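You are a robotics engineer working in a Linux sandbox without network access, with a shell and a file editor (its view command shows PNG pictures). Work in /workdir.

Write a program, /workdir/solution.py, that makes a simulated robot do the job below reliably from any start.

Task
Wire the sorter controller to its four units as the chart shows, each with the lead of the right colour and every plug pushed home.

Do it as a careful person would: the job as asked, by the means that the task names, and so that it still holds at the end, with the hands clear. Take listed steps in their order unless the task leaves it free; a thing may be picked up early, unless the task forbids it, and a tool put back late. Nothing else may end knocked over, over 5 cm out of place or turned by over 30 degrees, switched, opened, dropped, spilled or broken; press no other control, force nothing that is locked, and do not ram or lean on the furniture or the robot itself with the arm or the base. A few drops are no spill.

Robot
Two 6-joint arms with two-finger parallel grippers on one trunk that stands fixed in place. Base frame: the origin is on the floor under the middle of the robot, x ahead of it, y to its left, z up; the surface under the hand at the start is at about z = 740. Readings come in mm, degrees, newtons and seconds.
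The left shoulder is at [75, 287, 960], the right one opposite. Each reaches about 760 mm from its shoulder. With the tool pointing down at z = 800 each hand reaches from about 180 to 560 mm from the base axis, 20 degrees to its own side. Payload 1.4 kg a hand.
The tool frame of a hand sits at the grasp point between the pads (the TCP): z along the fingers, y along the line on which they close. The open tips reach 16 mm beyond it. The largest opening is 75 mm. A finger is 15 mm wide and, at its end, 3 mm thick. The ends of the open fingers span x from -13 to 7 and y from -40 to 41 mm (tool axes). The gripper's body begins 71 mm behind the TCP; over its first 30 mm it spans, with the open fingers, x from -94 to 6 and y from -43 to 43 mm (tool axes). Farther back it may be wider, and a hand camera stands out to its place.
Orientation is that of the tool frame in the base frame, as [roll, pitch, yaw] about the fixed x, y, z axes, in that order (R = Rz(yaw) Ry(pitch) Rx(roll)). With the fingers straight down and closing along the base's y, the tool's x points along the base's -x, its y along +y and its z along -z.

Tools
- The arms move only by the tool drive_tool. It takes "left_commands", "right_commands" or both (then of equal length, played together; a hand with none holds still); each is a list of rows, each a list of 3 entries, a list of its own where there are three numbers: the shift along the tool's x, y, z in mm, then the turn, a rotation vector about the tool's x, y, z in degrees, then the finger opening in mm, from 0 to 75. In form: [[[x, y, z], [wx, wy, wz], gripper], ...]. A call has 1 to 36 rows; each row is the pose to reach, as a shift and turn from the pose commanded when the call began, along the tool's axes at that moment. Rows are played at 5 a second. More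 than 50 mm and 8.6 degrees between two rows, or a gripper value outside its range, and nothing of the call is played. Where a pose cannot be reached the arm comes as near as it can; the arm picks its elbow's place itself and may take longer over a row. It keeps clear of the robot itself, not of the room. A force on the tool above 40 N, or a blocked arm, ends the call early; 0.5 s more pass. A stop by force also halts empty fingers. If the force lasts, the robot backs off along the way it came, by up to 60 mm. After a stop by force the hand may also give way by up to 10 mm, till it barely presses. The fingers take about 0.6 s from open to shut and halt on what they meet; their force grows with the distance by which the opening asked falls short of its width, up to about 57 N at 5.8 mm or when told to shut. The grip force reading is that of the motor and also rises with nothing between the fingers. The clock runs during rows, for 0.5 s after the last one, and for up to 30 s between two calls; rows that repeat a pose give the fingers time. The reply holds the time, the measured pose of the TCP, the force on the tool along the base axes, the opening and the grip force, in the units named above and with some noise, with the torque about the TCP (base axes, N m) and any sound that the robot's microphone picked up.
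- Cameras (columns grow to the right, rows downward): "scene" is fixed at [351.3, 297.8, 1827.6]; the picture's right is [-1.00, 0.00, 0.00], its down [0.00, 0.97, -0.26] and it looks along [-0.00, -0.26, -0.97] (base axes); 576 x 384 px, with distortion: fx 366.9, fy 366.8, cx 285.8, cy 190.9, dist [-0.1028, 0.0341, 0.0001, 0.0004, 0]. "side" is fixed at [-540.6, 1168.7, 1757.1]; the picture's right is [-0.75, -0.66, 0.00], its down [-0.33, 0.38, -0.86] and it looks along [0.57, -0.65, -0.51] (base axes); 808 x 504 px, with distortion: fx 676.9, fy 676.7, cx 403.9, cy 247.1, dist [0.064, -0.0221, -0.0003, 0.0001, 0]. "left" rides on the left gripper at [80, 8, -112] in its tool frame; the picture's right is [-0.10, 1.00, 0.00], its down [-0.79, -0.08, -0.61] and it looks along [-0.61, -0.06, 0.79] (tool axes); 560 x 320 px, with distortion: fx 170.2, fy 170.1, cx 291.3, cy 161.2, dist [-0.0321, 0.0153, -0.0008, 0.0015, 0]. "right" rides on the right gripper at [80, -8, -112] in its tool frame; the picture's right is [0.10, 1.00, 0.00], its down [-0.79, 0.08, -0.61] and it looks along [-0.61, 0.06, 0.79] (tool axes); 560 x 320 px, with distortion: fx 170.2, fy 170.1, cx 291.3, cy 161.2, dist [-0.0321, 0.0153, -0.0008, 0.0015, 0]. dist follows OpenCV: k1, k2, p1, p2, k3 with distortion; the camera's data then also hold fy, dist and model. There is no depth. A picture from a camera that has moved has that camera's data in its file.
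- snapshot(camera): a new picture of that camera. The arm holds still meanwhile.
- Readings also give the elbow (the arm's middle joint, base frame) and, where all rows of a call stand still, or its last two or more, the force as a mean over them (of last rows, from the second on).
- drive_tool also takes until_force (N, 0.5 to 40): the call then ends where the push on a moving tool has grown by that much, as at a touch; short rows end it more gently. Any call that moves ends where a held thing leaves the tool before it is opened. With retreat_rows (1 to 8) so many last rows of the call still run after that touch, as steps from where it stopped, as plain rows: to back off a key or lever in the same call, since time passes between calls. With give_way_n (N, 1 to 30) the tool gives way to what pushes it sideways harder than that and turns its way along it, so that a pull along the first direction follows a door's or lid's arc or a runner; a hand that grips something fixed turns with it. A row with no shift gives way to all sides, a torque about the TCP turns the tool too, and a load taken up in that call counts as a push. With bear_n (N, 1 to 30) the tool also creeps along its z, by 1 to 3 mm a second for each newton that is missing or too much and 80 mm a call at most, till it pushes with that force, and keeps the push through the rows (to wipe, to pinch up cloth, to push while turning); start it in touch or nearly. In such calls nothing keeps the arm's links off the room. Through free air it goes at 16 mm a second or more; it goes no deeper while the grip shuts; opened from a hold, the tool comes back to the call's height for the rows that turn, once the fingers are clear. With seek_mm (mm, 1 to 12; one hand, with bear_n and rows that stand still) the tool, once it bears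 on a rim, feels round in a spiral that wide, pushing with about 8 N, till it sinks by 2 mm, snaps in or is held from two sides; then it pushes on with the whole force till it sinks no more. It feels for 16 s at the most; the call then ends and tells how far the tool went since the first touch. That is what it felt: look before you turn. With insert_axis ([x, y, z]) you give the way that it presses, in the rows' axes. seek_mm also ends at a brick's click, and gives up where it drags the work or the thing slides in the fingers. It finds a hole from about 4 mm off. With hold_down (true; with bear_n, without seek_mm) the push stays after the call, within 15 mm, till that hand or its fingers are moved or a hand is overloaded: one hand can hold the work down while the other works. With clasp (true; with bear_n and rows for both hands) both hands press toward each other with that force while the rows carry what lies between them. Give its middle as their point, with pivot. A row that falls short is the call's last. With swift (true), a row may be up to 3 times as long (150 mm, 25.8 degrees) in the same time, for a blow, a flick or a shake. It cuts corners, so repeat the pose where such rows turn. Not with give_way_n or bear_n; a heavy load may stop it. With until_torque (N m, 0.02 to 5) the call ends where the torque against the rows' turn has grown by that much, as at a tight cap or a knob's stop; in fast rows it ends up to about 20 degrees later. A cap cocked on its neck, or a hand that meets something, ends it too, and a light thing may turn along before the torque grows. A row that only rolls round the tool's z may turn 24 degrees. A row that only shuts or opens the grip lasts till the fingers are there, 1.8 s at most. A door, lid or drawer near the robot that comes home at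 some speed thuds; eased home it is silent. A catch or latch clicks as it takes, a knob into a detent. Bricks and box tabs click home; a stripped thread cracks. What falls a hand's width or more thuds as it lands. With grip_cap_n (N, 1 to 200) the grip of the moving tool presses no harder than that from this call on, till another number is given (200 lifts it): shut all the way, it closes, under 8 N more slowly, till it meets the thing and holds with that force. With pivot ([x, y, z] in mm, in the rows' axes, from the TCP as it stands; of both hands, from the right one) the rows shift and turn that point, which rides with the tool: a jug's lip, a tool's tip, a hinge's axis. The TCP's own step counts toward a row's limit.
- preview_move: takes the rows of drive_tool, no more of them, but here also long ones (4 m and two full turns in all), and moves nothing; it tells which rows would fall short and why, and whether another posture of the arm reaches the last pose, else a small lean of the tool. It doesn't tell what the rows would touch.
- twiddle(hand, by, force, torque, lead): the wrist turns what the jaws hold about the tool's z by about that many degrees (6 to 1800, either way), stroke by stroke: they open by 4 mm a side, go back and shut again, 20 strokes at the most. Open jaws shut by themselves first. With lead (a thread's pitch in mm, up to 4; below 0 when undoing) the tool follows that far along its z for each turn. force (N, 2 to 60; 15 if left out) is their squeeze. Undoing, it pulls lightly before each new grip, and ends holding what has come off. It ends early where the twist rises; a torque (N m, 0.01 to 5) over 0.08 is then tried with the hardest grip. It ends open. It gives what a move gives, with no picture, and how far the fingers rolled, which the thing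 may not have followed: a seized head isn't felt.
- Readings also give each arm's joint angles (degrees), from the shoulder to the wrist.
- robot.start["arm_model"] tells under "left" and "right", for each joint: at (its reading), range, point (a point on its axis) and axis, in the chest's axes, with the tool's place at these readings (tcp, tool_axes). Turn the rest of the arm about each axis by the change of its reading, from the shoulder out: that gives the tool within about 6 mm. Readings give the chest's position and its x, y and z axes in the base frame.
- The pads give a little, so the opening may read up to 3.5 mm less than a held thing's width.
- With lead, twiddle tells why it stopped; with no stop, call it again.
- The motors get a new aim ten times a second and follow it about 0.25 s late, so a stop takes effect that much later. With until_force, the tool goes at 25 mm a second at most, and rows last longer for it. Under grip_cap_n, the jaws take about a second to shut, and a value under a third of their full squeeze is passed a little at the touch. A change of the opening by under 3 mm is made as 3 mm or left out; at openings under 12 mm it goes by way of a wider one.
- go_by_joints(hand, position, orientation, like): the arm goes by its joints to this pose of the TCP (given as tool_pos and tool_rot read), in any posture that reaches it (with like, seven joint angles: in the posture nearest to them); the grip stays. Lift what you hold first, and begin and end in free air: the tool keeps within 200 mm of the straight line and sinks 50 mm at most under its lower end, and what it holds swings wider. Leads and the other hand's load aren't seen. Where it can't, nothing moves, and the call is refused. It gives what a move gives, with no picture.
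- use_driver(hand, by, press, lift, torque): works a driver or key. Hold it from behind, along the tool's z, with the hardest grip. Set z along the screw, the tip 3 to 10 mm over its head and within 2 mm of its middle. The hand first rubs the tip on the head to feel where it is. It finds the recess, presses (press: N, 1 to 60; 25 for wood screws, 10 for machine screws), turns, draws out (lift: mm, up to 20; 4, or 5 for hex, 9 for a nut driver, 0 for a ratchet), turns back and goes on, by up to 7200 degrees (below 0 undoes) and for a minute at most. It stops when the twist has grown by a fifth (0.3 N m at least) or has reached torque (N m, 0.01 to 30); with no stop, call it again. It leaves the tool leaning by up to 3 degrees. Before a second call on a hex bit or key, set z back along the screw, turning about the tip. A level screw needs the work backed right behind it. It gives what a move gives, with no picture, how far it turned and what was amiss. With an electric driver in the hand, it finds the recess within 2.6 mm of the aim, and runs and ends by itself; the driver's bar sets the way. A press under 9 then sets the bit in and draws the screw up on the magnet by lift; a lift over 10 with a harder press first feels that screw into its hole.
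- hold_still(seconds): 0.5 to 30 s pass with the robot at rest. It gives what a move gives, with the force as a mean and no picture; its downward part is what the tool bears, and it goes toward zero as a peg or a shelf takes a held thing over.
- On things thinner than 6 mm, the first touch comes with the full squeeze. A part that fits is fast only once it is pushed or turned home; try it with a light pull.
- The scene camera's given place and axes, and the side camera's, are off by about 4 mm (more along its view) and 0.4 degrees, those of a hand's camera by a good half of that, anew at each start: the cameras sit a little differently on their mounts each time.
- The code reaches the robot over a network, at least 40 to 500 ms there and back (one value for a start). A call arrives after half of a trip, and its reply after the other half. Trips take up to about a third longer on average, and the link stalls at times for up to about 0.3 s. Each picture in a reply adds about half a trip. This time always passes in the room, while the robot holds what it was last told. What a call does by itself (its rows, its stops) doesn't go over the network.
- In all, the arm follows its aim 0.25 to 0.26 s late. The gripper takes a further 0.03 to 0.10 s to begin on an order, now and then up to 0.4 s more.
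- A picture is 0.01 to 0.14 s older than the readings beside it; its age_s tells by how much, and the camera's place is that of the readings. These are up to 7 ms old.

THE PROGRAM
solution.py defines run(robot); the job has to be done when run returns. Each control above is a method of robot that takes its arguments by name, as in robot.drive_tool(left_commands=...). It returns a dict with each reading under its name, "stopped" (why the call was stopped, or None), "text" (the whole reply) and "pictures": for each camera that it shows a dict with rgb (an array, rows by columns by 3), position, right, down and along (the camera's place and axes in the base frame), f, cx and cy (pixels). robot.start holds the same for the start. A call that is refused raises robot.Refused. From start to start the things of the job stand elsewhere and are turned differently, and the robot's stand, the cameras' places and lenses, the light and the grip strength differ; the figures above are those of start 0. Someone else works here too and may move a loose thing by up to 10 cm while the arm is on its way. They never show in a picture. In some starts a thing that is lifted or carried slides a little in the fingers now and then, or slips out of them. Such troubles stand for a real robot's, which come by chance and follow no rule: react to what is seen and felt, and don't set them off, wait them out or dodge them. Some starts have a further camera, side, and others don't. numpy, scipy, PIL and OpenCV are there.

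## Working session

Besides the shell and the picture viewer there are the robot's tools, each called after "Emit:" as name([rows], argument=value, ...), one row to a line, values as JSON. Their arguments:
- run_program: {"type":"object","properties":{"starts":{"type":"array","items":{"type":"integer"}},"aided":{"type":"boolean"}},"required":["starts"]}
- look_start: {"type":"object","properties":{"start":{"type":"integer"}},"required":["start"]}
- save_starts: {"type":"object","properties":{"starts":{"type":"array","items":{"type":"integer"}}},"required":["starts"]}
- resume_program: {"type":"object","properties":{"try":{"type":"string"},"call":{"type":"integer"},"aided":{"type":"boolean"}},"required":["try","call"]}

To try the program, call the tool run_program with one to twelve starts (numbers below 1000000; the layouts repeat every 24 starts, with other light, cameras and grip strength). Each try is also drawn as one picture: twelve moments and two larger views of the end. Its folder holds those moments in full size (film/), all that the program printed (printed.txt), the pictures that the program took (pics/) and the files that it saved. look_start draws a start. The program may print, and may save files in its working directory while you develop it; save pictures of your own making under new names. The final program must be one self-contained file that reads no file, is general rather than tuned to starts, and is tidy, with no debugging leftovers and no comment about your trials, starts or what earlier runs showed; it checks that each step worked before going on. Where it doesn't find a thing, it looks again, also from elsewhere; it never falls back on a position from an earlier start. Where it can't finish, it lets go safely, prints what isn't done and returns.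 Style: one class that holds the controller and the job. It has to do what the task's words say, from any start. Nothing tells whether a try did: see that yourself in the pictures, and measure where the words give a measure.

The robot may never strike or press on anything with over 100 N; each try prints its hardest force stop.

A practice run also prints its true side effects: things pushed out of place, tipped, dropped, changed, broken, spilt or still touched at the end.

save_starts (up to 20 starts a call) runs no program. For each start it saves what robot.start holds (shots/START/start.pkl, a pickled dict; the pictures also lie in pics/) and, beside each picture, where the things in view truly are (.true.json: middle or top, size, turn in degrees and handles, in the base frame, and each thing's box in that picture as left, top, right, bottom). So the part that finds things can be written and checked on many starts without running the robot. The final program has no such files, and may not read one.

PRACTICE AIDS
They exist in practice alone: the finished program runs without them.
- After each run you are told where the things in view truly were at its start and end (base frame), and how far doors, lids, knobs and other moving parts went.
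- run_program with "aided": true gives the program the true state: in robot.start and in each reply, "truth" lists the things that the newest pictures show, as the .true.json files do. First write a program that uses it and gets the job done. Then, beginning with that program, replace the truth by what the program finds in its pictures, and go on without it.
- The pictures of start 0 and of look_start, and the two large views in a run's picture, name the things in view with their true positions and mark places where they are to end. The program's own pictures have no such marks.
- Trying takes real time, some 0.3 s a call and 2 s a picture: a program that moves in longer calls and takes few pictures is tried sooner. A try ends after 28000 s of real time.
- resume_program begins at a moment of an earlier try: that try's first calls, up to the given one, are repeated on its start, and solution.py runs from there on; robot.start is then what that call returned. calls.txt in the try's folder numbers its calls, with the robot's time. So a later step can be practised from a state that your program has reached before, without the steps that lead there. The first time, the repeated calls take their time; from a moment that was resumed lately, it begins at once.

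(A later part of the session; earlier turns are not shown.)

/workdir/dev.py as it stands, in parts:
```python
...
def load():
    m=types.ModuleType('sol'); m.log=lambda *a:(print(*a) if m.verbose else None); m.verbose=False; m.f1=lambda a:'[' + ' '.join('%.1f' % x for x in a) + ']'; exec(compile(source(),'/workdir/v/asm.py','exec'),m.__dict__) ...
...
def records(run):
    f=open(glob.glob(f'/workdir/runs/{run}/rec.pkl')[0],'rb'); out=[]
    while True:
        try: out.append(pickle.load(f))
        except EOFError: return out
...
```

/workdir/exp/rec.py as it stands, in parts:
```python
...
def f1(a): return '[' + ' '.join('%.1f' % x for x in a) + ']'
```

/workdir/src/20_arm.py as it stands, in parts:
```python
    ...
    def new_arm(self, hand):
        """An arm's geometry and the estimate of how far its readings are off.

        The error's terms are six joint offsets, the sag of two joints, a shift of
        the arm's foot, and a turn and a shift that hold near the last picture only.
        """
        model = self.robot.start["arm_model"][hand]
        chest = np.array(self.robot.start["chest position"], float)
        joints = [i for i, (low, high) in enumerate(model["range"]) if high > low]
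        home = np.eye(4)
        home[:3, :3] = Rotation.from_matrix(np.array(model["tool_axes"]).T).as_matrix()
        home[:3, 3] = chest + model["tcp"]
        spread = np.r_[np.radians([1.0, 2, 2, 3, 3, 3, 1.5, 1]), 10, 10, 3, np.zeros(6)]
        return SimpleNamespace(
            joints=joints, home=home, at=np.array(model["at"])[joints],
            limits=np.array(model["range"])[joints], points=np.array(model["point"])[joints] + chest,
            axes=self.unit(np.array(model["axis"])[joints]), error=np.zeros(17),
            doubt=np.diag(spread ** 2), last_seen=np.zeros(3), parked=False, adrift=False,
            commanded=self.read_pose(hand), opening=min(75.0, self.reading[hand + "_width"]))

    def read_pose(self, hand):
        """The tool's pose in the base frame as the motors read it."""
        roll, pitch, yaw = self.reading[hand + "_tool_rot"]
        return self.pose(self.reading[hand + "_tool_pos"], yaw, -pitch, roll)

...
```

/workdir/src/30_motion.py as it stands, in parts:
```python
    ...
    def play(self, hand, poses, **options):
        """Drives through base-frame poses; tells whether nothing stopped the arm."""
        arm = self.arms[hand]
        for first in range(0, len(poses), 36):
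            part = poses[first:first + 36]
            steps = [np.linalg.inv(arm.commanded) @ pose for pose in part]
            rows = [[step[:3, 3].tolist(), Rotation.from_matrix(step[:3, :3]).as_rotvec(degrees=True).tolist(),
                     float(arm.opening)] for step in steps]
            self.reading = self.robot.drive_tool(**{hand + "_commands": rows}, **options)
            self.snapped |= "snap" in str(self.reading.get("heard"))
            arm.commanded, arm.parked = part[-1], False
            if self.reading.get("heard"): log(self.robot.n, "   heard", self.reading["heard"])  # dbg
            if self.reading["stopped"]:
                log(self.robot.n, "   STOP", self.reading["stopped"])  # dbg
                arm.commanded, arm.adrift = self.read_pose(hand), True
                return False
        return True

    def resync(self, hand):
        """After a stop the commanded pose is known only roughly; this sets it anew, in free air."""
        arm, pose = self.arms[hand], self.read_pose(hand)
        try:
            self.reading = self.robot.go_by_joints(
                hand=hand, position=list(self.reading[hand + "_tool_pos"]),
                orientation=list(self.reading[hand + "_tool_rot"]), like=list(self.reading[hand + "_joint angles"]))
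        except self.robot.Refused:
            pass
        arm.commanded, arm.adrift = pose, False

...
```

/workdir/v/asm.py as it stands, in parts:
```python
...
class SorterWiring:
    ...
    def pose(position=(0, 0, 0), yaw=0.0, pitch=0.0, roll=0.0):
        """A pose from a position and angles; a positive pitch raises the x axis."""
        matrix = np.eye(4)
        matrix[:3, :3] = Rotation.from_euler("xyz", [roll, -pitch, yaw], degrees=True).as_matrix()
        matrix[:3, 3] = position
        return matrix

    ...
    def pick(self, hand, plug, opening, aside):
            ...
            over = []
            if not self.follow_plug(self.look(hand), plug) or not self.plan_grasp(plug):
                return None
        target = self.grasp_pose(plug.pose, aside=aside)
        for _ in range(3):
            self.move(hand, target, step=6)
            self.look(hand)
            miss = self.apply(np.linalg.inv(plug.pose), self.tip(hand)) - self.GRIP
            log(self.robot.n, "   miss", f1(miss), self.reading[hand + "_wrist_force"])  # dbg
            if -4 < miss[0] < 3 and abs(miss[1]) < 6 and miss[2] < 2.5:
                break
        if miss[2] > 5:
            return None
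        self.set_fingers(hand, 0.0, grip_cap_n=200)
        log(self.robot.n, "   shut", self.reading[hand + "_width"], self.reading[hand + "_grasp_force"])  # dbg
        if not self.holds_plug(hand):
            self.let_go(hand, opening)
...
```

```bash
cd /workdir && cat runs/013_start12/log.txt | cut -c1-230; cat runs/013_start12/printed.txt | head -30; ls runs/013_start12 runs/013_start12/film
```

```text
4 view left [-179.1 372.5 112.5] 0.95 w*1.7(-69,-8,-14,0) y*2.1(-126,400,-4,0) y*1.5(-139,23,-2,0) b*1.8(-41,-98,-8,0) r*2.0(-17,34,4,0) r*2.0(-86,320,10,0)
6 view left [-176.0 103.9 112.7] 0.96 w*1.9(-66,-9,-10,0) y*2.1(-139,26,-4,0) y*1.3(-123,411,17,0) b*1.9(-42,-93,0,0) b*1.9(-33,-392,-12,0) r*2.0(-18,38,10,0) r*1.9(-86,323,19,0)
9 view right [-186.6 -366.1 120.3] 0.96 w*1.8(-124,-385,-6,0) w*1.6(-71,-13,-27,0) y2.1(-139,26,-4,0) y1.3(-123,411,17,0) b*1.8(-43,-89,7,0) b*1.8(-35,-384,-4,0) r1.9(-86,323,19,0) r*1.8(-20,42,19,0)
11 view right [-175.6 -96.9 108.6] 0.96 w*1.7(-123,-386,-4,0) w*1.7(-67,-6,-10,0) y*2.1(-139,31,-4,0) y1.3(-123,411,17,0) b*1.9(-41,-92,0,0) b*1.9(-34,-388,-12,0) r*1.8(-16,41,14,0) r*1.3(-84,331,38,0)
11 == connect B 18.4
14 view left [-174.1 31.8 111.5] 0.97 w*1.8(-69,-10,-14,0) w1.7(-123,-386,-4,0) y*2.0(-140,29,0,0) y1.3(-123,411,17,0) b*1.9(-41,-94,-4,0) b*1.9(-35,-389,-8,0) r*2.0(-83,325,19,0) r*1.9(-20,37,10,0)
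14 pick left (34, 0) 56
16    follow 0.90 [-139.0 29.2 7.1][-2.5 0.1 -0.4]0.60 [-133.0 28.4 7.2][-4.3 0.1 -0.5]0.70 2.03
18    follow 0.90 [-132.7 28.1 7.4][-3.5 -0.1 -1.4]0.71 [-134.1 28.3 7.3][-3.1 -0.1 -0.8]0.69 2.05
20    miss [-0.5 -0.4 -0.7] [-2.4, 0.1, 0.7]
21    shut 14.9 58.7
22    grip [-1.0 -0.3 -0.6] [0.2 0.9 -0.0] 0.75 tip [-19.5 0.3 -5.5] row 0.94
24    grip [-0.9 -0.3 -1.4] [0.1 -1.2 -0.1] 0.66 tip [-18.5 0.7 -4.5] row 0.94
27    trim [-0.7 1.1 -0.5]
28    feel 0 [1.5 -1.7 0.2] [9.3 8.1 4.8]
29    feel 2.5 [9.3 8.1 4.8] [8.0 -4.5 1.6]
30    feel -2.5 [8.0 -4.5 1.6] [11.9 1.1 -1.2]
31    heard snap
31    push 22 [22.0 0.4 -1.8] True
36    seat B -1.0 1.76 row 0.89
36 == connect A 65.9
38 view left [-155.2 -9.2 110.3] 0.96 w*1.8(-69,-6,-6,0) w1.7(-123,-386,-4,0) y1.3(-123,411,17,0) b*1.9(-43,-93,0,0) b*1.9(-35,-387,-4,0) r2.0(-83,325,19,0) r*1.3(-19,37,10,0)
38 pick left (34, 0) 65
40    follow 0.92 [-68.2 -7.9 7.4][-11.1 0.1 -0.0]0.82 [-68.5 -7.9 7.3][-11.2 -0.1 -0.1]0.82 1.81
42    follow 0.87 [-68.6 -7.9 7.5][-11.2 1.2 0.3]0.77
44    miss [1.1 -0.2 1.2] [-0.8, -0.3, 0.6]
45    shut 14.6 59.1
46    grip [0.1 0.2 -0.3] [-0.2 -0.6 0.1] 0.83 tip [-19.4 -0.2 -4.8] row 0.88
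48    grip [0.4 -0.3 0.7] [-0.2 -0.5 0.1] 0.90 tip [-19.7 -0.0 -5.6] row 0.87
51    trim [0.2 -0.3 0.4]
52    feel 0 [0.5 0.7 -0.4] [3.1 1.3 1.6]
53    heard snap
53    push 22 [10.6 0.4 0.8] True
58    seat A 9.0 1.43 row 0.88
58 == connect C 98.9
61 view right [-129.0 -93.2 110.8] 0.92 w1.7(-123,-386,-4,0) y1.3(-123,411,17,0) b*1.9(-35,-385,-4,0) b*1.9(-43,-92,0,0) r2.0(-83,325,19,0) r*1.8(-19,40,14,0)
61 pick right (34, 0) 50
63    follow 0.82 [-41.9 -92.0 6.8][1.3 0.1 -0.3]0.98 [-41.9 -91.8 6.8][1.7 0.1 -0.1]0.98 1.96
65    follow 0.81 [-40.5 -91.7 6.5][1.1 1.4 -0.7]0.97 [-41.8 -91.5 7.0][2.1 0.8 -0.2]0.94 1.95
67    miss [1.2 -0.3 1.4] [-2.9, -1.2, 1.9]
68    shut 14.9 59.6
69    grip [-0.1 -1.0 0.0] [0.2 -1.3 0.0] 0.82 tip [-18.1 1.0 -4.1] row 0.77
71    grip [-0.3 0.2 -0.1] [-0.1 -0.6 0.1] 0.86 tip [-17.8 0.7 -4.2] row 0.80
74    trim [0.2 -0.4 0.0]
75    feel 0 [0.5 -0.4 0.3] [4.4 3.1 -0.1]
76    heard snap
76    push 22 [15.6 0.0 0.3] True
81    seat C -2.0 1.78 row 0.81
81 == connect D 135.4
83 view right [-117.4 27.2 81.2] 0.87 w1.7(-123,-386,-4,0) y1.3(-123,411,17,0) b1.9(-35,-385,-4,0) r2.0(-83,325,19,0) r*1.3(-18,40,14,0)
83 haul left 6 [-96.2 43.5 -41.0 1.0] [139.0 -25.0 180.0]
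86 view left [-103.2 40.9 112.2] 0.90 w1.7(-123,-386,-4,0) y1.3(-123,411,17,0) b*1.7(-49,-332,-26,0) r2.0(-83,325,19,0) r*1.4(-21,38,10,0)
93    pinch 3.6 [-83.1 40.4 6.6]
96 == connect D 165.7
98 view left [-105.2 38.5 112.3] 0.89 w1.7(-123,-386,-4,0) y1.3(-123,411,17,0) b*1.7(-48,-335,-29,0) r*2.1(-17,57,26,0) r2.0(-83,325,19,0)
98 haul left 13 [-109.9 84.5 -69.0 1.0] [111.0 -25.0 180.0]
104    pinch 6.2 [-112.3 84.6 0.0]
106    heard thud
107 == connect BELT 190.3
110 view right [-172.4 -385.3 118.5] 0.89 w*1.8(-125,-344,-53,0) y1.3(-123,411,17,0) b*1.8(-48,-326,-10,0) r2.0(-83,325,19,0) r*1.3(-82,11,75,0)
110 pick right (34, 0) 72
112    follow 0.82 [-123.5 -347.7 7.3][-51.2 0.2 0.7]0.34
114    follow 0.79 [-123.2 -346.7 7.3][-51.4 -0.8 0.6]0.25
114 == connect GATES 201.4
117 view left [-168.6 326.9 114.6] 0.91 w1.8(-124,-345,-50,0) b1.8(-48,-326,-10,0) r*2.0(-159,167,0,0) r1.7(-83,325,19,0)
119 view left [-175.3 259.9 111.6] 0.91 w1.8(-124,-345,-50,0) b1.8(-48,-326,-10,0) r*2.0(-159,167,0,0) r1.5(-83,325,19,0)
121 view left [-176.5 399.5 112.1] 0.88 w1.8(-124,-345,-50,0) b1.8(-48,-326,-10,0) r*2.0(-159,168,0,0)
123 view left [-65.8 261.3 112.9] 0.89 w1.8(-124,-345,-50,0) b1.8(-48,-326,-10,0) r2.0(-159,168,0,0)
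125 view left [-65.3 399.9 112.7] 0.87 w1.8(-124,-345,-50,0) b1.8(-48,-326,-10,0) r2.0(-159,168,0,0)
127 view left [-176.3 129.3 112.0] 0.91 w1.8(-124,-345,-50,0) b*1.9(-51,-331,-26,0) r*2.0(-159,167,0,0)
129 view left [-65.8 126.5 112.2] 0.91 w1.8(-124,-345,-50,0) b1.9(-51,-331,-26,0) r2.0(-159,167,0,0)
131 view left [-175.7 1.1 112.4] 0.91 w*2.0(-122,-347,-49,0) b*1.9(-49,-331,-17,0) r*1.9(-159,170,4,0) r*1.4(-80,9,75,0)
133 view left [-175.5 170.8 112.5] 0.94 w2.0(-122,-347,-49,0) b*1.9(-51,-331,-26,0) r*2.1(-159,167,0,0)
135 view left [-63.4 3.3 113.7] 0.87 w2.0(-122,-347,-49,0) b1.9(-51,-331,-26,0) r2.1(-159,167,0,0) r*1.4(-83,10,83,0)
137 view left [-175.9 166.1 114.1] 0.92 w2.0(-122,-347,-49,0) b*1.9(-50,-332,-26,0) r*2.1(-158,168,0,0)
137 == connect D 231.9
139 view left [-177.0 168.8 111.7] 0.92 w2.0(-122,-347,-49,0) b*1.9(-49,-334,-27,0) r*2.1(-158,168,0,0)
139 pick left (34, 0) 20
141    follow 0.86 [-157.4 168.0 7.0][0.6 0.1 0.1]0.95 [-157.7 168.0 7.0][0.6 -0.2 0.1]0.97 2.02
143    follow 0.91 [-156.9 168.1 6.9][0.4 0.4 0.1]0.97 [-157.4 168.1 7.1][0.4 0.3 0.0]0.97 1.92
145    miss [0.3 -0.7 0.7] [-2.4, -0.5, 1.0]
146    shut 14.9 58.9
147    grip [0.2 0.1 0.7] [0.0 0.2 0.0] 0.75 tip [-18.9 -0.1 -4.2] row 0.89
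149    grip [0.4 -0.2 0.4] [-0.1 -0.1 0.0] 0.82 tip [-19.2 0.1 -4.5] row 0.80
152    trim [-0.6 0.9 0.1]
153    feel 0 [-0.1 0.5 -0.8] [5.6 1.5 1.3]
154    heard snap
154    push 22 [14.1 0.7 0.5] True
159    seat D -1.0 1.79 row 0.84
159 == connect COUNTER 266.2
162 view right [-134.4 -337.3 109.6] 0.85 w*1.8(-121,-344,-49,0) b*1.8(-48,-327,-14,0) r*1.5(-81,-28,66,0)
162 pick right (34, 0) 80
164    follow 0.88 [-47.8 -329.8 6.8][-16.7 0.5 0.2]0.91 [-48.6 -329.7 7.0][-16.7 0.3 -0.1]0.92 1.76
166    follow 0.85 [-47.7 -330.2 7.2][-16.6 0.9 -0.0]0.95 [-49.1 -329.9 7.5][-16.8 0.1 0.0]0.94 1.71
168    miss [4.8 1.6 0.6] [-5.1, 1.0, 4.9]
170    miss [8.4 1.3 2.5] [-0.5, 0.4, -1.0]
172    miss [9.1 2.0 2.7] [-0.2, 0.0, -0.8]
173    shut 14.9 59.1
174    grip [-0.2 -0.6 0.3] [0.3 0.5 -0.1] 0.78 tip [-11.5 0.6 -3.3] row 0.78
176    grip [-0.3 -0.5 -0.1] [-0.3 -0.1 0.1] 0.74 tip [-11.2 1.1 -3.1] row 0.78
179    trim [3.0 0.1 1.8]
180    feel 0 [2.2 -0.0 0.2] [6.0 1.1 1.0]
181    push 22 [10.0 -1.3 0.6] False
182    STOP stopped in row 10 (right hand): the arm was blocked (hand on something outside); the commanded pose is now the measured one
182    push 26 [6.7 -1.3 0.1] False
185    grip [-0.0 0.3 0.7] [-0.4 1.3 0.1] 0.87 tip [-11.3 0.7 -3.6] row 0.77
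185 put down [-65.0 -280.0 7.0]
189 == connect BELT 311.6
191 view right [-173.2 -343.4 116.3] 0.86 w*1.7(-125,-346,-57,0) b*1.8(-69,-284,12,0) r*1.5(-82,-31,68,0)
191 pick right (34, 0) 74
193    follow 0.69 [-125.1 -348.2 7.1][-54.8 -0.0 0.3]0.52
195    follow 0.80 [-124.0 -349.4 7.4][-50.7 -0.9 -0.0]0.63
197    miss [-0.6 -1.4 1.1] [-2.1, 0.7, 4.2]
198    shut 14.9 59.1
199    grip [0.1 -0.4 0.6] [0.3 -0.6 -0.1] 0.75 tip [-20.4 0.5 -5.0] row 0.73
201    grip [0.2 -0.3 -0.4] [0.5 -0.2 0.0] 0.71 tip [-20.5 1.0 -4.7] row 0.65
204    trim [-1.0 -0.2 -0.6]
205    feel 0 [-2.4 0.3 -2.0] [-1.9 3.3 -1.1]
206    heard snap
206    push 22 [8.6 0.5 0.2] True
211    seat BELT 7.0 1.43 row 0.79
211 == connect GATES 348.1
213 view right [-165.5 -30.5 113.1] 0.88 b*1.9(-68,-295,4,0) r*1.8(-77,-24,63,0)
213 pick right (34, 0) -50
215    follow 0.53 [-81.3 -24.1 6.8][70.4 -0.4 -1.4]0.53 [-83.0 -10.8 7.2][73.0 0.9 0.3]0.82 1.80
217    follow 0.65 [-81.2 -11.2 7.2][72.1 0.9 1.2]0.36 [-78.0 -46.8 7.5][50.0 1.1 -0.1]0.77 1.45
219    miss [7.8 -4.7 9.2] [1.5, 1.1, 1.4]
221    miss [8.1 -4.8 9.0] [-1.6, -1.8, 2.8]
223    miss [8.2 -4.4 8.7] [-0.1, -0.3, 3.3]
223 == connect COUNTER 364.5
226 view right [-152.4 -289.0 118.1] 0.89 b*1.9(-66,-296,0,0) r1.8(-78,-46,50,1)
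226 pick right (34, 0) 72
228    follow 0.72 [-65.3 -297.0 6.8][-0.7 0.6 -0.3]0.98 [-65.5 -297.0 6.8][-0.7 0.4 -0.3]0.98 1.96
230    follow 0.74 [-63.4 -298.5 6.8][-0.5 1.8 -0.5]0.88 [-63.7 -298.6 7.0][-0.5 1.6 -0.4]0.88 1.92
232    miss [-2.1 -1.2 1.8] [-4.9, -0.2, 8.8]
233    shut 14.9 58.9
234    grip [-0.1 -1.2 0.7] [0.0 -1.3 0.1] 0.64 tip [-20.9 1.2 -5.2] row 0.68
236    grip [-0.3 0.1 -0.4] [-0.1 0.2 0.0] 0.80 tip [-20.5 1.1 -4.7] row 0.69
239    trim [0.1 -0.2 -0.1]
240    feel 0 [-0.0 0.2 0.5] [4.1 3.1 3.8]
241    push 22 [4.6 0.5 4.1] False
242    feel 2.5 [4.6 0.5 4.1] [5.7 -3.2 2.3]
243    heard snap
243    push 22 [17.1 -2.0 0.8] True
248    seat COUNTER 6.0 0.62 row 0.80
248 == connect SENSOR 408.5
251 view left [-63.2 406.8 104.6] 0.91 r1.8(-78,-46,50,1)
253 view left [-171.3 401.3 76.1] 0.77 y*1.4(-10,-104,-150,0) r1.8(-78,-46,50,1)
256 view right [-93.9 -104.4 113.1] 0.81 y1.4(-10,-104,-150,0) r1.5(-78,-46,50,1)
259 view left [-61.9 266.9 103.2] 0.87 y1.4(-10,-104,-150,0) r1.5(-78,-46,50,1)
261 view left [-167.7 262.5 75.3] 0.76 y*1.3(-3,-67,-150,0) r*1.7(-75,-59,52,0)
264 view right [-90.5 -67.2 113.1] 0.82 y1.3(-3,-67,-150,0) r*1.3(-77,-65,49,0)
267 view left [-58.8 134.6 104.1] 0.81 y1.3(-3,-67,-150,0)
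269 view left [-167.6 131.6 73.7] 0.75 y1.3(-3,-67,-150,0) r*1.7(-78,-63,53,0)
272 view left [-54.6 8.3 104.0] 0.83 y1.3(-3,-67,-150,0) r1.4(-78,-63,53,0)
274 view left [-165.7 2.7 71.3] 0.77 y1.3(-3,-67,-150,0) r*1.6(-79,-64,57,0)
274 == connect SENSOR 451.1
277 view right [-88.5 -67.4 113.9] 0.81 y1.3(-3,-67,-150,0) r1.3(-79,-64,57,0)
279 view right [-64.9 -128.0 112.5] 0.81 y1.3(-3,-67,-150,0)
281 view right [-65.5 -0.9 112.0] 0.79 y1.3(-3,-67,-150,0)
283 view right [-172.9 -126.0 115.7] 0.86 y1.3(-3,-67,-150,0)
285 view right [-175.1 -1.3 112.3] 0.80 y1.3(-3,-67,-150,0)
287 view right [-65.7 -261.5 114.5] 0.79 y1.3(-3,-67,-150,0)
290 view left [-60.4 131.6 104.9] 0.84 y1.3(-3,-67,-150,0)
293 view right [-173.2 -258.8 113.5] 0.83 y1.3(-3,-67,-150,0)
296 view left [-164.5 131.0 73.7] 0.76 y1.3(-3,-67,-150,0) r*1.7(-75,-67,41,0)
296 == connect SENSOR 485.5
299 view right [-90.0 -67.8 110.5] 0.82 y1.3(-3,-67,-150,0) r*1.3(-76,-65,49,0)
301 view right [-64.4 -127.5 112.3] 0.82 y1.3(-3,-67,-150,0)
303 view right [-66.1 -1.3 113.5] 0.79 y1.3(-3,-67,-150,0)
305 view right [-173.1 -126.3 115.7] 0.85 y1.3(-3,-67,-150,0)
307 view right [-174.5 -1.2 113.1] 0.80 y1.3(-3,-67,-150,0)
309 view right [-64.0 -260.4 116.4] 0.76 y1.3(-3,-67,-150,0)
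312 view left [-59.3 131.9 104.6] 0.85 y1.3(-3,-67,-150,0)
315 view right [-174.2 -260.4 112.4] 0.83 y1.3(-3,-67,-150,0)
318 view left [-164.6 131.0 72.8] 0.77 y1.3(-3,-67,-150,0) r*1.7(-78,-64,49,0)
318 == connect GATES 519.9
321 view right [-164.0 -64.5 110.2] 0.87 y1.3(-3,-67,-150,0) r1.5(-78,-64,49,0)
323 view right [-174.1 -128.5 113.0] 0.85 y1.3(-3,-67,-150,0)
325 view right [-175.1 -2.2 112.8] 0.81 y1.3(-3,-67,-150,0)
327 view right [-65.8 -128.2 110.4] 0.81 y1.3(-3,-67,-150,0)
329 view right [-66.3 -2.0 113.4] 0.80 y1.3(-3,-67,-150,0)
332 view left [-164.2 131.2 73.4] 0.75 y1.3(-3,-67,-150,0) r*1.7(-78,-62,49,0)
335 view right [-164.6 -62.3 112.4] 0.86 y1.3(-3,-67,-150,0) r1.5(-78,-62,49,0)
337 view right [-173.2 -259.6 114.3] 0.82 y1.3(-3,-67,-150,0)
340 view left [-59.2 132.4 103.7] 0.83 y1.3(-3,-67,-150,0)
343 view right [-63.9 -260.9 112.6] 0.78 y1.3(-3,-67,-150,0)
343 == connect SENSOR 561.4
345 view right [-90.2 -66.5 112.7] 0.81 y1.3(-3,-67,-150,0)
347 view right [-64.6 -127.9 110.2] 0.80 y1.3(-3,-67,-150,0)
349 view right [-65.7 -2.5 111.9] 0.79 y1.3(-3,-67,-150,0)
351 view right [-173.2 -125.7 114.5] 0.87 y1.3(-3,-67,-150,0)
353 view right [-175.0 -1.4 113.1] 0.80 y1.3(-3,-67,-150,0)
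355 view right [-65.7 -261.2 115.6] 0.78 y1.3(-3,-67,-150,0)
358 view left [-58.3 133.1 104.3] 0.84 y1.3(-3,-67,-150,0)
361 view right [-173.6 -258.3 113.5] 0.83 y1.3(-3,-67,-150,0)
364 view left [-163.6 131.3 73.6] 0.79 y1.3(-3,-67,-150,0) r*1.7(-76,-65,45,0)
364 == connect GATES 590.5
367 view right [-163.0 -67.6 111.3] 0.88 y1.3(-3,-67,-150,0) r1.5(-76,-65,45,0)
369 view right [-174.3 -128.6 113.6] 0.84 y1.3(-3,-67,-150,0)
371 view right [-174.8 -1.3 111.8] 0.80 y1.3(-3,-67,-150,0)
373 view right [-67.0 -128.4 109.9] 0.82 y1.3(-3,-67,-150,0)
375 view right [-65.6 -1.7 112.9] 0.79 y1.3(-3,-67,-150,0)
378 view left [-163.7 131.0 72.8] 0.75 y1.3(-3,-67,-150,0) r*1.7(-73,-68,42,0)
381 view right [-159.1 -68.3 112.9] 0.87 y1.3(-3,-67,-150,0) r1.5(-73,-68,42,0)
383 view right [-174.7 -261.3 114.4] 0.82 y1.3(-3,-67,-150,0)
386 view left [-59.2 132.9 103.0] 0.84 y1.3(-3,-67,-150,0)
389 view right [-66.1 -261.5 112.5] 0.78 y1.3(-3,-67,-150,0)
END 634.9 missing ['SENSOR', 'GATES'] {'SENSOR': 4, 'GATES': 4, 'A': 0, 'B': 0, 'C': 0, 'D': 2, 'BELT': 1, 'COUNTER': 1}
runs/013_start12:
calls.txt
film
film.png
log.txt
notes.pkl
pics
printed.txt
rec.pkl
solution.py

runs/013_start12/film:
00_0s.png
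01_22s.png
02_62s.png
03_89s.png
04_114s.png
05_146s.png
06_211s.png
07_265s.png
08_329s.png
09_409s.png
10_567s.png
11_635s.png
```

```bash
cd /workdir && cat > t_cmd.py <<'E'
"""record of the commanded pose against the measured one, call by call"""
from dev import *
import sys,re
from scipy.spatial.transform import Rotation as Ro
m=load(); S=m.SorterWiring
R=records(sys.argv[1]); lo,hi=int(sys.argv[2]),int(sys.argv[3])
def rp(o,h): r,p,y=o[h+'_tool_rot']; return S.pose(o[h+'_tool_pos'],y,-p,r)
C={h:rp(R[0][2],h) for h in S.HANDS}
for n,(name,kw,o) in enumerate(R):
    if n==0 or isinstance(o,str): continue
    if name=='drive_tool':
        h='left' if 'left_commands' in kw else 'right'; row=kw[h+'_commands'][-1]
        st=np.eye(4); st[:3,3]=row[0]; st[:3,:3]=Ro.from_rotvec(row[1],degrees=True).as_matrix(); C[h]=C[h]@st
        M=rp(o,h); d=M[:3,3]-C[h][:3,3]; w=Ro.from_matrix(M[:3,:3]@C[h][:3,:3].T).as_rotvec(degrees=True)
        t=o['text']; extra=[l for l in t.splitlines() if not re.match(r'(left|right|chest|t:|heard)',l)]
        if lo<=n<=hi and (len(sys.argv)<5 or sys.argv[4]==h): print(n,h[0],len(kw[h+'_commands']),m.f1(d),m.f1(w),m.f1(o[h+'_wrist_force']),' | '.join(extra)[:300])
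        if o['stopped']: C[h]=M
    elif name=='go_by_joints':
        h=kw['hand']; r,p,y=kw['orientation']; C[h]=S.pose(kw['position'],y,-p,r); M=rp(o,h)
        if lo<=n<=hi: print(n,'GBJ',h,m.f1(M[:3,3]-C[h][:3,3]),m.f1(Ro.from_matrix(M[:3,:3]@C[h][:3,:3].T).as_rotvec(degrees=True)),o['text'][:200].replace('\n',' | '))
E
python3 t_cmd.py 013_start20 48 142 left
```

```text
48 l 6 [-1.5 -0.9 3.6] [-0.1 -0.5 0.3] [-1.6 0.5 1.0] 
50 l 5 [-1.1 -1.3 3.8] [-0.4 -0.4 -0.1] [-2.6 1.2 0.7] 
51 l 20 [-15.5 -10.8 -17.4] [-0.5 3.7 -2.0] [1.2 -4.1 -2.8] 
52 l 13 [-16.0 -1.5 -9.4] [0.2 3.2 -1.1] [-3.3 -0.3 -0.2] 
53 l 14 [-20.5 0.1 -10.0] [0.7 3.7 -1.2] [-5.0 1.2 0.8] 
54 l 16 [-24.9 -0.1 -9.6] [0.1 5.9 -1.9] [0.6 -1.0 -4.2] stops so far: 1 | stopped in row 9 (left hand): the arm was blocked; the commanded pose is now the measured one
55 l 7 [9.5 4.3 -5.5] [1.4 -2.3 1.4] [2.2 -1.7 -0.8] stops so far: 1
56 GBJ left [-0.9 0.4 -1.1] [-0.0 0.1 -0.0] t: 91.1 | left_tool_pos: [482.6, 80.6, 783.5] | left_tool_rot: [-177.9, 42.7, -174.3] | left_wrist_force: [0.3, 0.6, -1.0] | left_wrist_torque: [0.0, -0.02, 0.02] | left_width: 14.8 | left_grasp_force: 54.4 | left_
58 l 4 [-0.4 -0.5 2.2] [-0.4 -0.4 0.1] [-1.6 1.9 -0.4] stops so far: 1
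60 l 5 [-1.9 -0.4 2.1] [-0.2 0.3 -0.2] [0.6 -0.5 0.6] stops so far: 1
61 l 20 [-15.4 -10.2 -17.3] [-0.5 3.6 -2.1] [0.8 -4.1 -2.8] stops so far: 1
62 l 13 [-15.6 -1.3 -8.8] [0.5 3.3 -1.1] [-1.2 -0.1 -1.1] stops so far: 1
63 l 14 [-20.8 -0.4 -10.6] [0.8 4.1 -1.3] [-6.0 1.0 1.4] stops so far: 1
64 l 16 [-27.5 0.4 -11.6] [-0.1 6.1 -1.9] [-2.7 -0.7 -2.1] stops so far: 2 | stopped in row 9 (left hand): the arm was blocked; the commanded pose is now the measured one
65 l 7 [9.6 3.3 -4.1] [1.3 -2.4 1.5] [1.7 -0.9 -0.7] stops so far: 2
66 GBJ left [-0.4 0.4 -1.1] [0.1 0.1 -0.0] t: 111.2 | left_tool_pos: [484.1, 79.1, 785.3] | left_tool_rot: [-178.0, 41.8, -174.2] | left_wrist_force: [-1.2, 0.6, -0.3] | left_wrist_torque: [0.01, 0.0, -0.02] | left_width: 14.8 | left_grasp_force: 54.1 | lef
67 l 9 [1.5 -2.4 5.5] [-0.5 -0.4 0.1] [-0.6 -0.3 1.4] stops so far: 2
68 l 4 [4.1 -2.9 8.2] [-0.9 -0.8 0.2] [-1.4 0.9 3.2] stops so far: 2
69 l 3 [3.8 -2.1 5.0] [-0.8 -0.5 0.3] [0.8 0.0 0.6] stops so far: 2
70 l 9 [-3.2 1.7 -7.4] [0.5 0.6 0.1] [-0.1 0.9 -1.1] stops so far: 2
71 l 6 [-0.3 1.3 0.1] [-0.1 -0.4 -0.2] [-1.8 2.6 -0.5] stops so far: 2
73 l 6 [-1.0 -4.0 6.3] [-0.5 -0.6 0.2] [0.3 0.8 0.0] stops so far: 2
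75 l 5 [-2.8 1.7 2.6] [0.2 -0.2 0.4] [-1.8 1.7 0.7] stops so far: 2
77 l 5 [-2.8 -0.1 4.2] [-0.2 0.4 -0.1] [-1.5 1.5 0.6] stops so far: 2
79 l 3 [-1.8 -0.8 4.8] [-0.3 0.2 -0.3] [-0.5 1.0 1.1] stops so far: 2
81 l 13 [-2.9 0.7 2.5] [0.2 0.1 0.2] [-1.6 1.4 0.0] stops so far: 2
83 l 5 [0.6 -0.8 3.9] [-0.4 -0.6 0.1] [-2.8 2.5 0.8] stops so far: 2
85 l 4 [0.4 -0.8 3.8] [-0.5 -0.7 0.1] [-2.6 0.9 0.5] stops so far: 2
86 l 20 [-12.4 -11.9 -14.4] [-0.4 2.4 -1.8] [1.1 -4.4 -2.1] stops so far: 2
87 l 13 [-8.5 -2.2 -8.0] [-0.1 1.4 -1.0] [-0.8 0.6 -2.4] stops so far: 2
88 l 2 [-3.5 -2.9 -0.1] [-0.9 0.1 -0.4] [-2.1 0.8 -1.8] stops so far: 2
89 l 3 [-3.7 -2.6 -0.1] [-0.7 0.1 -0.4] [-1.4 0.3 -0.2] stops so far: 2
90 l 7 [0.4 2.5 -11.0] [0.7 0.8 0.1] [-1.2 2.2 -1.2] stops so far: 2
91 l 6 [-1.5 1.4 -6.3] [0.8 -5.7 0.2] [-2.6 0.8 -0.3] stops so far: 2
93 l 14 [-11.1 -1.8 -18.4] [1.0 -5.0 0.5] [-1.9 -1.7 -1.0] stops so far: 2
131 l 11 [-2.8 1.9 -17.1] [0.5 -5.3 -0.3] [-1.2 1.6 -0.1] stops so far: 2
133 l 8 [3.4 2.8 -8.1] [0.8 -5.2 0.1] [-1.6 0.4 1.0] stops so far: 2
135 l 4 [7.4 3.5 -5.9] [0.7 -5.9 0.0] [-0.6 0.8 1.2] stops so far: 2
137 l 4 [11.1 6.2 0.9] [0.8 -6.8 -0.0] [-10.2 4.0 12.0] stops so far: 2
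139 l 4 [8.4 5.9 -6.9] [1.0 -5.9 0.4] [-2.4 1.7 2.1] stops so far: 2
141 l 4 [10.7 2.7 -7.3] [0.8 -6.3 0.3] [0.5 -0.1 0.1] stops so far: 2
```

```bash
cd /workdir && python3 t_cmd.py 013_start12 76 110; python3 t_cmd.py 013_start12 148 256 left
```

```text
76 r 13 [-7.0 -2.6 -7.6] [-1.1 1.2 0.3] [-3.3 -2.7 -1.4] 
77 r 2 [-2.4 0.8 0.4] [0.1 -0.4 -0.0] [-1.7 -2.1 -0.6] 
78 r 3 [-2.2 1.1 0.9] [0.3 -0.2 0.1] [-2.1 -0.5 0.8] 
79 r 7 [-1.1 -2.7 -10.2] [-0.5 1.0 0.3] [0.7 0.2 -0.9] 
80 r 6 [-4.5 -0.2 -8.7] [-1.0 -1.8 0.1] [1.3 1.9 -0.9] 
82 r 5 [-6.1 -6.0 -21.3] [-1.9 -0.8 0.2] [-0.2 -1.4 -1.6] 
84 r 15 [-7.8 2.2 -9.2] [-0.2 -2.8 0.1] [0.9 0.0 0.6] 
85 l 13 [-0.3 -0.3 1.2] [-0.5 -0.0 -0.4] [-1.7 2.5 -0.3] 
87 l 7 [-1.1 -0.4 1.6] [-0.1 -0.3 0.1] [-2.0 1.4 0.2] 
88 l 7 [1.3 -2.3 7.6] [-0.6 -0.6 -0.1] [0.7 -0.9 1.3] 
90 l 6 [8.9 -5.7 15.3] [-1.3 -2.4 0.1] [-1.2 0.5 4.3] 
92 l 4 [10.0 -3.0 15.8] [-0.9 -2.7 0.7] [-3.0 2.0 5.0] 
93 l 3 [14.8 -3.2 15.5] [-1.1 -3.3 0.5] [-1.8 1.9 6.1] 
94 l 16 [57.2 69.1 16.3] [11.1 -9.3 6.3] [8.0 14.0 3.0] 
95 l 3 [-3.1 1.7 4.1] [0.8 -0.4 -0.7] [-1.3 1.4 1.0] 
96 l 8 [-2.6 1.8 -10.6] [1.0 0.6 0.3] [-0.1 -0.8 -0.3] 
97 l 5 [0.8 0.6 -4.3] [0.6 0.4 0.5] [2.1 -2.3 -0.3] 
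99 l 10 [-1.3 -0.6 1.4] [-0.3 -0.4 0.2] [-1.1 1.3 0.2] 
100 l 7 [0.5 -2.3 5.8] [-0.8 -0.4 0.2] [-0.1 0.0 0.7] 
102 l 6 [1.7 -1.9 8.1] [-0.6 -0.6 -0.1] [-0.9 0.4 4.6] 
104 l 3 [0.0 -3.0 8.1] [-0.7 -0.1 -0.1] [-1.0 1.0 4.5] 
105 l 23 [37.0 25.3 12.0] [3.4 -6.1 3.8] [4.9 6.2 0.6] 
106 l 3 [4.5 -1.5 7.6] [-0.6 -1.1 -0.0] [-0.4 0.0 -0.2] 
107 l 8 [-1.2 1.7 -9.9] [0.9 0.5 0.2] [0.3 0.1 -1.4] 
108 l 15 [-1.9 -0.1 -0.4] [0.1 -0.3 0.3] [-0.8 -1.4 -1.4] 
109 r 5 [-0.1 0.3 -4.5] [0.0 -3.1 -0.0] [0.5 -0.6 -0.3] 
148 l 24 [-2.3 2.2 2.6] [0.6 0.1 0.4] [-1.3 1.6 1.0] 
150 l 5 [-1.3 0.1 3.8] [0.2 -0.4 0.1] [-3.0 2.9 -0.5] 
152 l 5 [-1.9 -0.3 4.0] [0.2 -0.3 0.2] [-1.9 2.4 1.4] 
153 l 20 [-12.0 -10.5 -14.5] [-0.4 2.2 -1.8] [1.6 -6.4 -2.9] 
154 l 13 [-9.8 -2.2 -7.4] [0.3 1.8 -1.1] [0.4 -2.6 -3.0] 
155 l 2 [-3.6 -3.0 -0.2] [-0.6 0.3 -0.3] [-1.6 1.1 -0.6] 
156 l 3 [-3.4 -2.9 -0.2] [-0.6 0.3 -0.3] [-1.2 1.8 -0.6] 
157 l 7 [-0.6 3.3 -13.4] [0.9 1.2 -0.0] [-0.1 0.8 -1.1] 
158 l 6 [1.6 1.5 0.9] [-0.1 -16.8 0.6] [0.8 -0.3 0.0] 
160 l 17 [-29.3 0.4 -45.5] [0.4 -15.9 1.1] [-0.1 -0.7 -1.1] 
184 GBJ right [-0.9 -0.2 -0.9] [-0.0 0.2 -0.0] t: 303.8 | left_tool_pos: [316.9, 471.8, 924.2] | left_tool_rot: [176.7, 36.5, 177.1] | left_wrist_force: [0.0, 0.1, 0.6] | left_wrist_torque: [-0.02, -0.01, -0.04] | left_width: 74.6 | left_grasp_force: 0.1 | left
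250 l 7 [-5.8 5.1 -6.4] [0.8 -16.7 0.7] [-2.3 -0.6 -0.1] stops so far: 1
252 l 6 [-3.8 -0.4 -41.3] [-0.3 -15.7 1.2] [0.5 0.0 -1.2] stops so far: 1
254 l 7 [-28.7 -1.2 -46.3] [0.3 -16.1 1.2] [0.0 0.2 -0.1] stops so far: 1
```

```bash
cd /workdir && python3 - <<'E'
from dev import *
R=records('013_start12')
print(R[158][2]['text']); print([k for k in R[158][2]])
print(R[80][2]['text'][-400:])
o=R[159][2]; print([k for k in o]); 
for t in o['truth']: print(t)
print(R[0][2]['arm_model']['left'])
E
```

```text
t: 266.2
left_tool_pos: [490.5, -72.7, 873.2]
left_tool_rot: [179.5, 28.0, 177.5]
left_wrist_force: [0.8, -0.3, 0.0]
left_wrist_torque: [0.03, -0.02, -0.02]
left_width: 74.6
left_grasp_force: 0.0
left_joint angles: [43.6, 69.5, 0.0, 21.2, 67.8, 108.4, 37.7]
left_elbow: [254.0, 116.1, 1053.1]
left hand out of reach, approached as far as the arm can: row 4 (row 4: the arm can't take that pose from this posture; short by 3.0 mm and 9.0 degrees)
right_tool_pos: [341.1, -476.3, 958.1]
right_tool_rot: [-179.9, 22.2, -179.3]
right_wrist_force: [0.2, 0.3, 0.6]
right_wrist_torque: [-0.02, -0.04, 0.02]
right_width: 34.3
right_grasp_force: 0.1
right_joint angles: [-34.2, 4.1, 0.0, 105.3, 52.1, 77.6, -32.9]
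right_elbow: [91.9, -322.1, 1223.2]
left joints allow a turn about the tool's z of: [0.0, -80.0]
chest position: [0.1, -0.1, 960.0]
chest axes: [[1.0, 0.0, 0.0], [0.0, 1.0, 0.0], [0.0, 0.0, 1.0]]
['stopped', 'text', 't', 'left_tool_pos', 'left_tool_rot', 'left_wrist_force', 'left_wrist_torque', 'left_width', 'left_grasp_force', 'left_joint angles', 'left_elbow', 'left hand out of reach, approached as far as the arm can', 'right_tool_pos', 'right_tool_rot', 'right_wrist_force', 'right_wrist_torque', 'right_width', 'right_grasp_force', 'right_joint angles', 'right_elbow', "left joints allow a turn about the tool's z of", 'chest position', 'chest axes', 'truth', 'pictures']
 angles: [31.9, 71.3, 0.0, 18.8, 81.4, 96.1, 30.1]
right_elbow: [289.2, -157.0, 1045.1]
right hand out of reach, approached as far as the arm can: row 5 (row 5: the arm can't take that pose from this posture; short by 1.0 mm and 3.0 degrees)
right joints allow a turn about the tool's z of: [0.0, 0.0]
chest position: [0.1, -0.1, 960.0]
chest axes: [[1.0, 0.0, 0.0], [0.0, 1.0, 0.0], [0.0, 0.0, 1.0]]
['stopped', 'text', 'taken', 'truth', 'pictures']
{'name': 'yellow lead', 'centre': [333.0, 18.0, 666.0], 'corners': [[278.0, 10.0, 535.0], [496.0, 27.0, 777.0], [496.0, 27.0, 777.0], [277.0, 24.0, 463.0]], 'top_z': 777.0}
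{'name': 'yellow plug', 'centre': [280.0, 35.0, 437.0], 'size': [16.0, 14.0, 41.0], 'yaw': 81.0, 'tilt': 25, 'foot_top_z': [415.0, 459.0]}
{'name': 'yellow plug', 'centre': [524.0, 29.0, 778.0], 'size': [16.0, 14.0, 41.0], 'yaw': -86.0, 'tilt': 91, 'foot_top_z': [770.0, 785.0]}
{'name': 'red lead', 'centre': [408.0, -40.0, 757.0], 'corners': [[497.0, -70.0, 778.0], [497.0, -70.0, 778.0], [378.0, 14.0, 758.0], [356.0, -42.0, 742.0]], 'top_z': 778.0}
{'name': 'red plug', 'centre': [524.0, -70.0, 778.0], 'size': [16.0, 14.0, 38.0], 'yaw': -91.0, 'tilt': 90, 'foot_top_z': [771.0, 785.0]}
{'name': 'red plug', 'centre': [448.0, -29.0, 747.0], 'size': [16.0, 14.0, 38.0], 'yaw': -19.0, 'tilt': 90, 'foot_top_z': [740.0, 754.0]}
{'name': 'white lead', 'centre': [421.0, -102.0, 754.0], 'corners': [[386.0, -316.0, 747.0], [493.0, 78.0, 777.0], [425.0, 57.0, 778.0], [374.0, -298.0, 745.0]], 'top_z': 778.0}
{'name': 'white plug', 'centre': [520.0, 79.0, 778.0], 'size': [16.0, 14.0, 38.0], 'yaw': -88.0, 'tilt': 91, 'foot_top_z': [770.0, 785.0]}
{'name': 'white plug', 'centre': [404.0, -335.0, 747.0], 'size': [16.0, 14.0, 38.0], 'yaw': -138.0, 'tilt': 90, 'foot_top_z': [740.0, 754.0]}
{'name': 'blue lead', 'centre': [443.0, -162.0, 753.0], 'corners': [[449.0, -314.0, 747.0], [496.0, -21.0, 778.0], [471.0, -27.0, 775.0], [427.0, -300.0, 744.0]], 'top_z': 778.0}
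{'name': 'blue plug', 'centre': [525.0, -20.0, 778.0], 'size': [16.0, 14.0, 41.0], 'yaw': -90.0, 'tilt': 90, 'foot_top_z': [771.0, 785.0]}
{'name': 'blue plug', 'centre': [476.0, -322.0, 747.0], 'size': [16.0, 14.0, 41.0], 'yaw': -107.0, 'tilt': 90, 'foot_top_z': [740.0, 754.0]}
{'name': 'bearing ball', 'centre': [447.0, -613.0, 761.0], 'size': [20.0, 20.0, 20.0], 'yaw': -90.0, 'tilt': 0, 'foot_top_z': [751.0, 771.0]}
{'name': 'bearing ball', 'centre': [489.0, -613.0, 761.0], 'size': [20.0, 20.0, 20.0], 'yaw': -90.0, 'tilt': 0, 'foot_top_z': [751.0, 771.0]}
{'name': 'bearing ball', 'centre': [447.0, -655.0, 761.0], 'size': [20.0, 20.0, 20.0], 'yaw': -90.0, 'tilt': 0, 'foot_top_z': [751.0, 771.0]}
{'name': 'sorting cup', 'centre': [543.0, -535.0, 762.0], 'size': [40.0, 40.0, 45.0], 'yaw': -90.0, 'tilt': 0, 'foot_top_z': [740.0, 785.0]}
{'at': [26.67, 7.81, 0.0, 93.95, 77.9, 90.12, 26.42], 'range': [[-148.0, 173.0], [-88.0, 118.0], [0.0, 0.0], [2.0, 175.0], [-88.0, 88.0], [2.0, 178.0], [-118.0, 118.0]], 'point': [[60.0, 300.0, -40.9], [77.9, 291.0, 0.0], [77.9, 291.0, 0.0], [109.9, 274.9, 261.5], [335.2, 161.7, 270.3], [370.9, 143.8, 196.6], [335.8, 161.5, 161.0]], 'axis': [[0.0, 0.0, -1.0], [0.4489, 0.8936, 0.0], [0.0, 0.0, 0.0], [0.4489, 0.8936, 0.0], [0.4489, 0.8936, 0.0], [0.8936, -0.4489, 0.0058], [-0.0061, 0.0008, 1.0]], 'slides': [False, False, False, False, False, False, False], 'tcp': [292.6, 161.6, 29.8], 'tool_axes': [[-1.0, 0.0043, -0.0061], [0.0043, 1.0, -0.0008], [0.0061, -0.0008, -1.0]]}
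```

```bash
cd /workdir && cat > t_truth.py <<'E'
"""true plug places (front, heading, pitch; row frame) whenever they change"""
from dev import *
import sys
rows=pickle.load(open('v/rows.pkl','rb'))
def plugs(o,row):
    out=[]
    for t in o.get('truth',[]):
        if 'plug' in t['name']:
            c=t['name'].split()[0]; a=np.radians(t['yaw']+90); p=np.radians(90-t['tilt']); d=np.array([np.cos(a)*np.cos(p),np.sin(a)*np.cos(p),np.sin(p)])
            f=np.array(t['centre'])-(row[0],row[1],740)+d*(28-(10 if c in('white','red') else 13))/2
            out.append((c,f,(t['yaw']+270)%360-180,90-t['tilt']))
    return out
def row_of(run):
    s=int(run.split('start')[1].split('_')[0])%24; return rows[s]
if __name__=='__main__':
    run=sys.argv[1]; R=records(run); row=row_of(run); cols=sys.argv[2]; lo,hi=(int(sys.argv[3]),int(sys.argv[4])) if len(sys.argv)>3 else (0,9999)
    last=[]
    for n,(name,kw,o) in enumerate(R):
        if isinstance(o,str): continue
        new=[]
        for c,f,a,p in plugs(o,row):
            if c[0] not in cols: continue
            if not any(c==c2 and np.abs(f-f2).max()<1.3 and abs(a-a2)<2.5 for c2,f2,a2,p2 in last):
                new.append('%s(%.0f,%.0f,%.0f|%d,%d)'%(c[0],*f,a,p))
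                same=[i for i,x in enumerate(last) if x[0]==c]
                if len(same)>=2: last.pop(min(same,key=lambda i:np.linalg.norm(last[i][1]-f)))
                last.append((c,f,a,p))
        if new and lo<=n<=hi: print(n,*new,end=' ; ')
    print()
E
python3 -c "
import pickle;print(pickle.load(open('v/rows.pkl','rb'))[12])"; python3 t_truth.py 013_start12 w; echo; python3 t_truth.py 013_start20 w; echo;  python3 t_truth.py 013_start0 w 150 240
```

```text
(533, 4.6)
0 w(-69,-8,7|-12,0) w(-126,-386,7|-7,0) ; 47 w(-44,76,31|1,1) w(-130,-366,7|-38,0) ; 49 w(-17,74,39|0,0) w(-130,-364,7|-39,0) ; 51 w(-10,75,37|0,0) w(-130,-363,7|-41,0) ; 52 w(-8,75,38|-1,0) ; 53 w(-0,75,38|0,-1) w(-130,-361,7|-42,0) ; 90 w(-0,75,37|0,-3) ; 93 w(-127,-342,7|-59,0) ; 94 w(-3,73,37|21,-2) w(-127,-342,7|-54,0) ; 95 w(-4,75,38|2,-1) w(-126,-345,7|-54,0) ; 105 w(-125,-346,7|-51,0) ; 113 w(-123,-346,7|-50,0) ; 198 w(-120,-348,8|-57,0) ; 200 w(-42,-190,30|0,-1) ; 202 w(-16,-187,37|-1,-1) ; 204 w(-9,-185,38|0,0) ; 206 w(-0,-185,38|-1,-1) ; 

0 w(-52,-43,7|-7,0) w(-98,-430,7|-7,0) ; 44 w(-52,-44,7|-9,0) ; 46 w(-43,75,29|1,-10) w(-130,-394,7|-55,0) ; 48 w(-17,75,39|1,-8) w(-134,-392,7|-60,0) ; 50 w(-9,75,37|0,-8) w(-138,-389,7|-61,0) ; 51 w(-9,75,34|-1,-8) w(-140,-389,7|-63,0) ; 52 w(-6,75,35|0,-7) ; 55 w(-31,82,28|2,-11) w(-142,-387,7|-62,0) ; 58 w(-17,74,39|0,-7) ; 60 w(-10,77,37|0,-6) ; 61 w(-9,75,35|-1,-7) ; 62 w(-5,75,35|0,-6) ; 64 w(-8,75,36|0,-4) ; 65 w(-29,81,30|2,-10) ; 67 w(-64,85,19|0,-10) w(-143,-385,7|-63,0) ; 68 w(-62,85,9|0,-10) ; 69 w(-66,94,9|12,6) ; 81 w(-141,-380,7|-56,0) ; 83 w(-140,-378,7|-57,0) ; 99 w(-66,95,7|13,1) ; 102 w(-60,100,8|15,3) ; 103 w(-66,100,9|17,7) ; 104 w(-71,102,9|16,4) ; 116 w(-142,-378,7|-61,0) ; 118 w(-65,155,7|1,3) w(-42,-188,29|0,1) ; 120 w(-59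,191,7|-1,2) w(-16,-188,39|0,0) ; 122 w(-11,-186,37|0,0) ; 123 w(-59,192,7|-4,2) w(-8,-185,38|-2,0) ; 124 w(0,-185,38|0,0) ; 137 w(-58,195,7|-2,2) ; 143 w(-58,193,7|-5,2) ; 145 w(-33,77,22|-2,-3) ; 147 w(-59,91,8|-2,-2) ; 148 w(-50,86,8|-2,-4) ; 149 w(-54,84,7|-42,1) ; 150 w(-56,85,7|-45,2) ; 161 w(-56,87,7|-45,2) ; 179 w(-37,113,9|-27,8) ; 181 w(-15,110,11|-29,12) ; 183 w(-8,111,11|-29,12) ; 251 w(-9,102,11|-35,11) ; 255 w(-9,107,11|-20,11) ; 257 w(-42,75,36|1,11) ; 259 w(-13,76,41|1,9) ; 261 w(-9,78,38|1,10) ; 262 w(-9,85,38|1,9) ; 263 w(-8,75,43|1,10) ; 264 w(-6,75,43|1,10) ; 268 w(-6,76,39|-6,2) ; 

159 w(-62,62,7|-30,0) w(-50,-350,7|-28,-1) ; 161 w(-56,71,7|-30,0) w(-45,-189,23|0,-17) ; 163 w(-15,-185,32|0,-16) ; 165 w(-9,-187,33|0,-15) ; 166 w(-9,-185,31|-1,-15) ; 167 w(-7,-185,32|0,-15) ; 169 w(-24,-186,31|1,-9) ; 170 w(-16,-186,27|0,-18) ; 173 w(-17,-186,32|0,-11) ; 175 w(-10,-185,33|0,-10) ; 176 w(-8,-185,32|-1,-11) ; 178 w(-18,-185,29|1,-7) ; 179 w(-21,-186,32|-1,-15) ; 181 w(-57,70,7|-34,0) w(-64,-191,11|0,-13) ; 182 w(-62,-191,9|0,-13) ; 183 w(-72,-182,7|33,0) ; 204 w(-42,75,32|0,0) ; 206 w(-16,76,38|0,0) w(-75,-184,7|37,0) ; 208 w(-10,78,38|1,0) ; 209 w(-8,75,38|-1,0) ; 210 w(-0,75,38|0,-1) w(-76,-186,7|38,0) ; 225 w(-72,-190,8|40,-1) ; 227 w(-43,-184,32|0,-2) ; 229 w(-17,-188,39|0,0) ; 231 w(-11,-187,37|0,0) ; 232 w(-10,-185,38|-1,-1) ; 233 w(-1,-185,38|0,-1) ; 
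```

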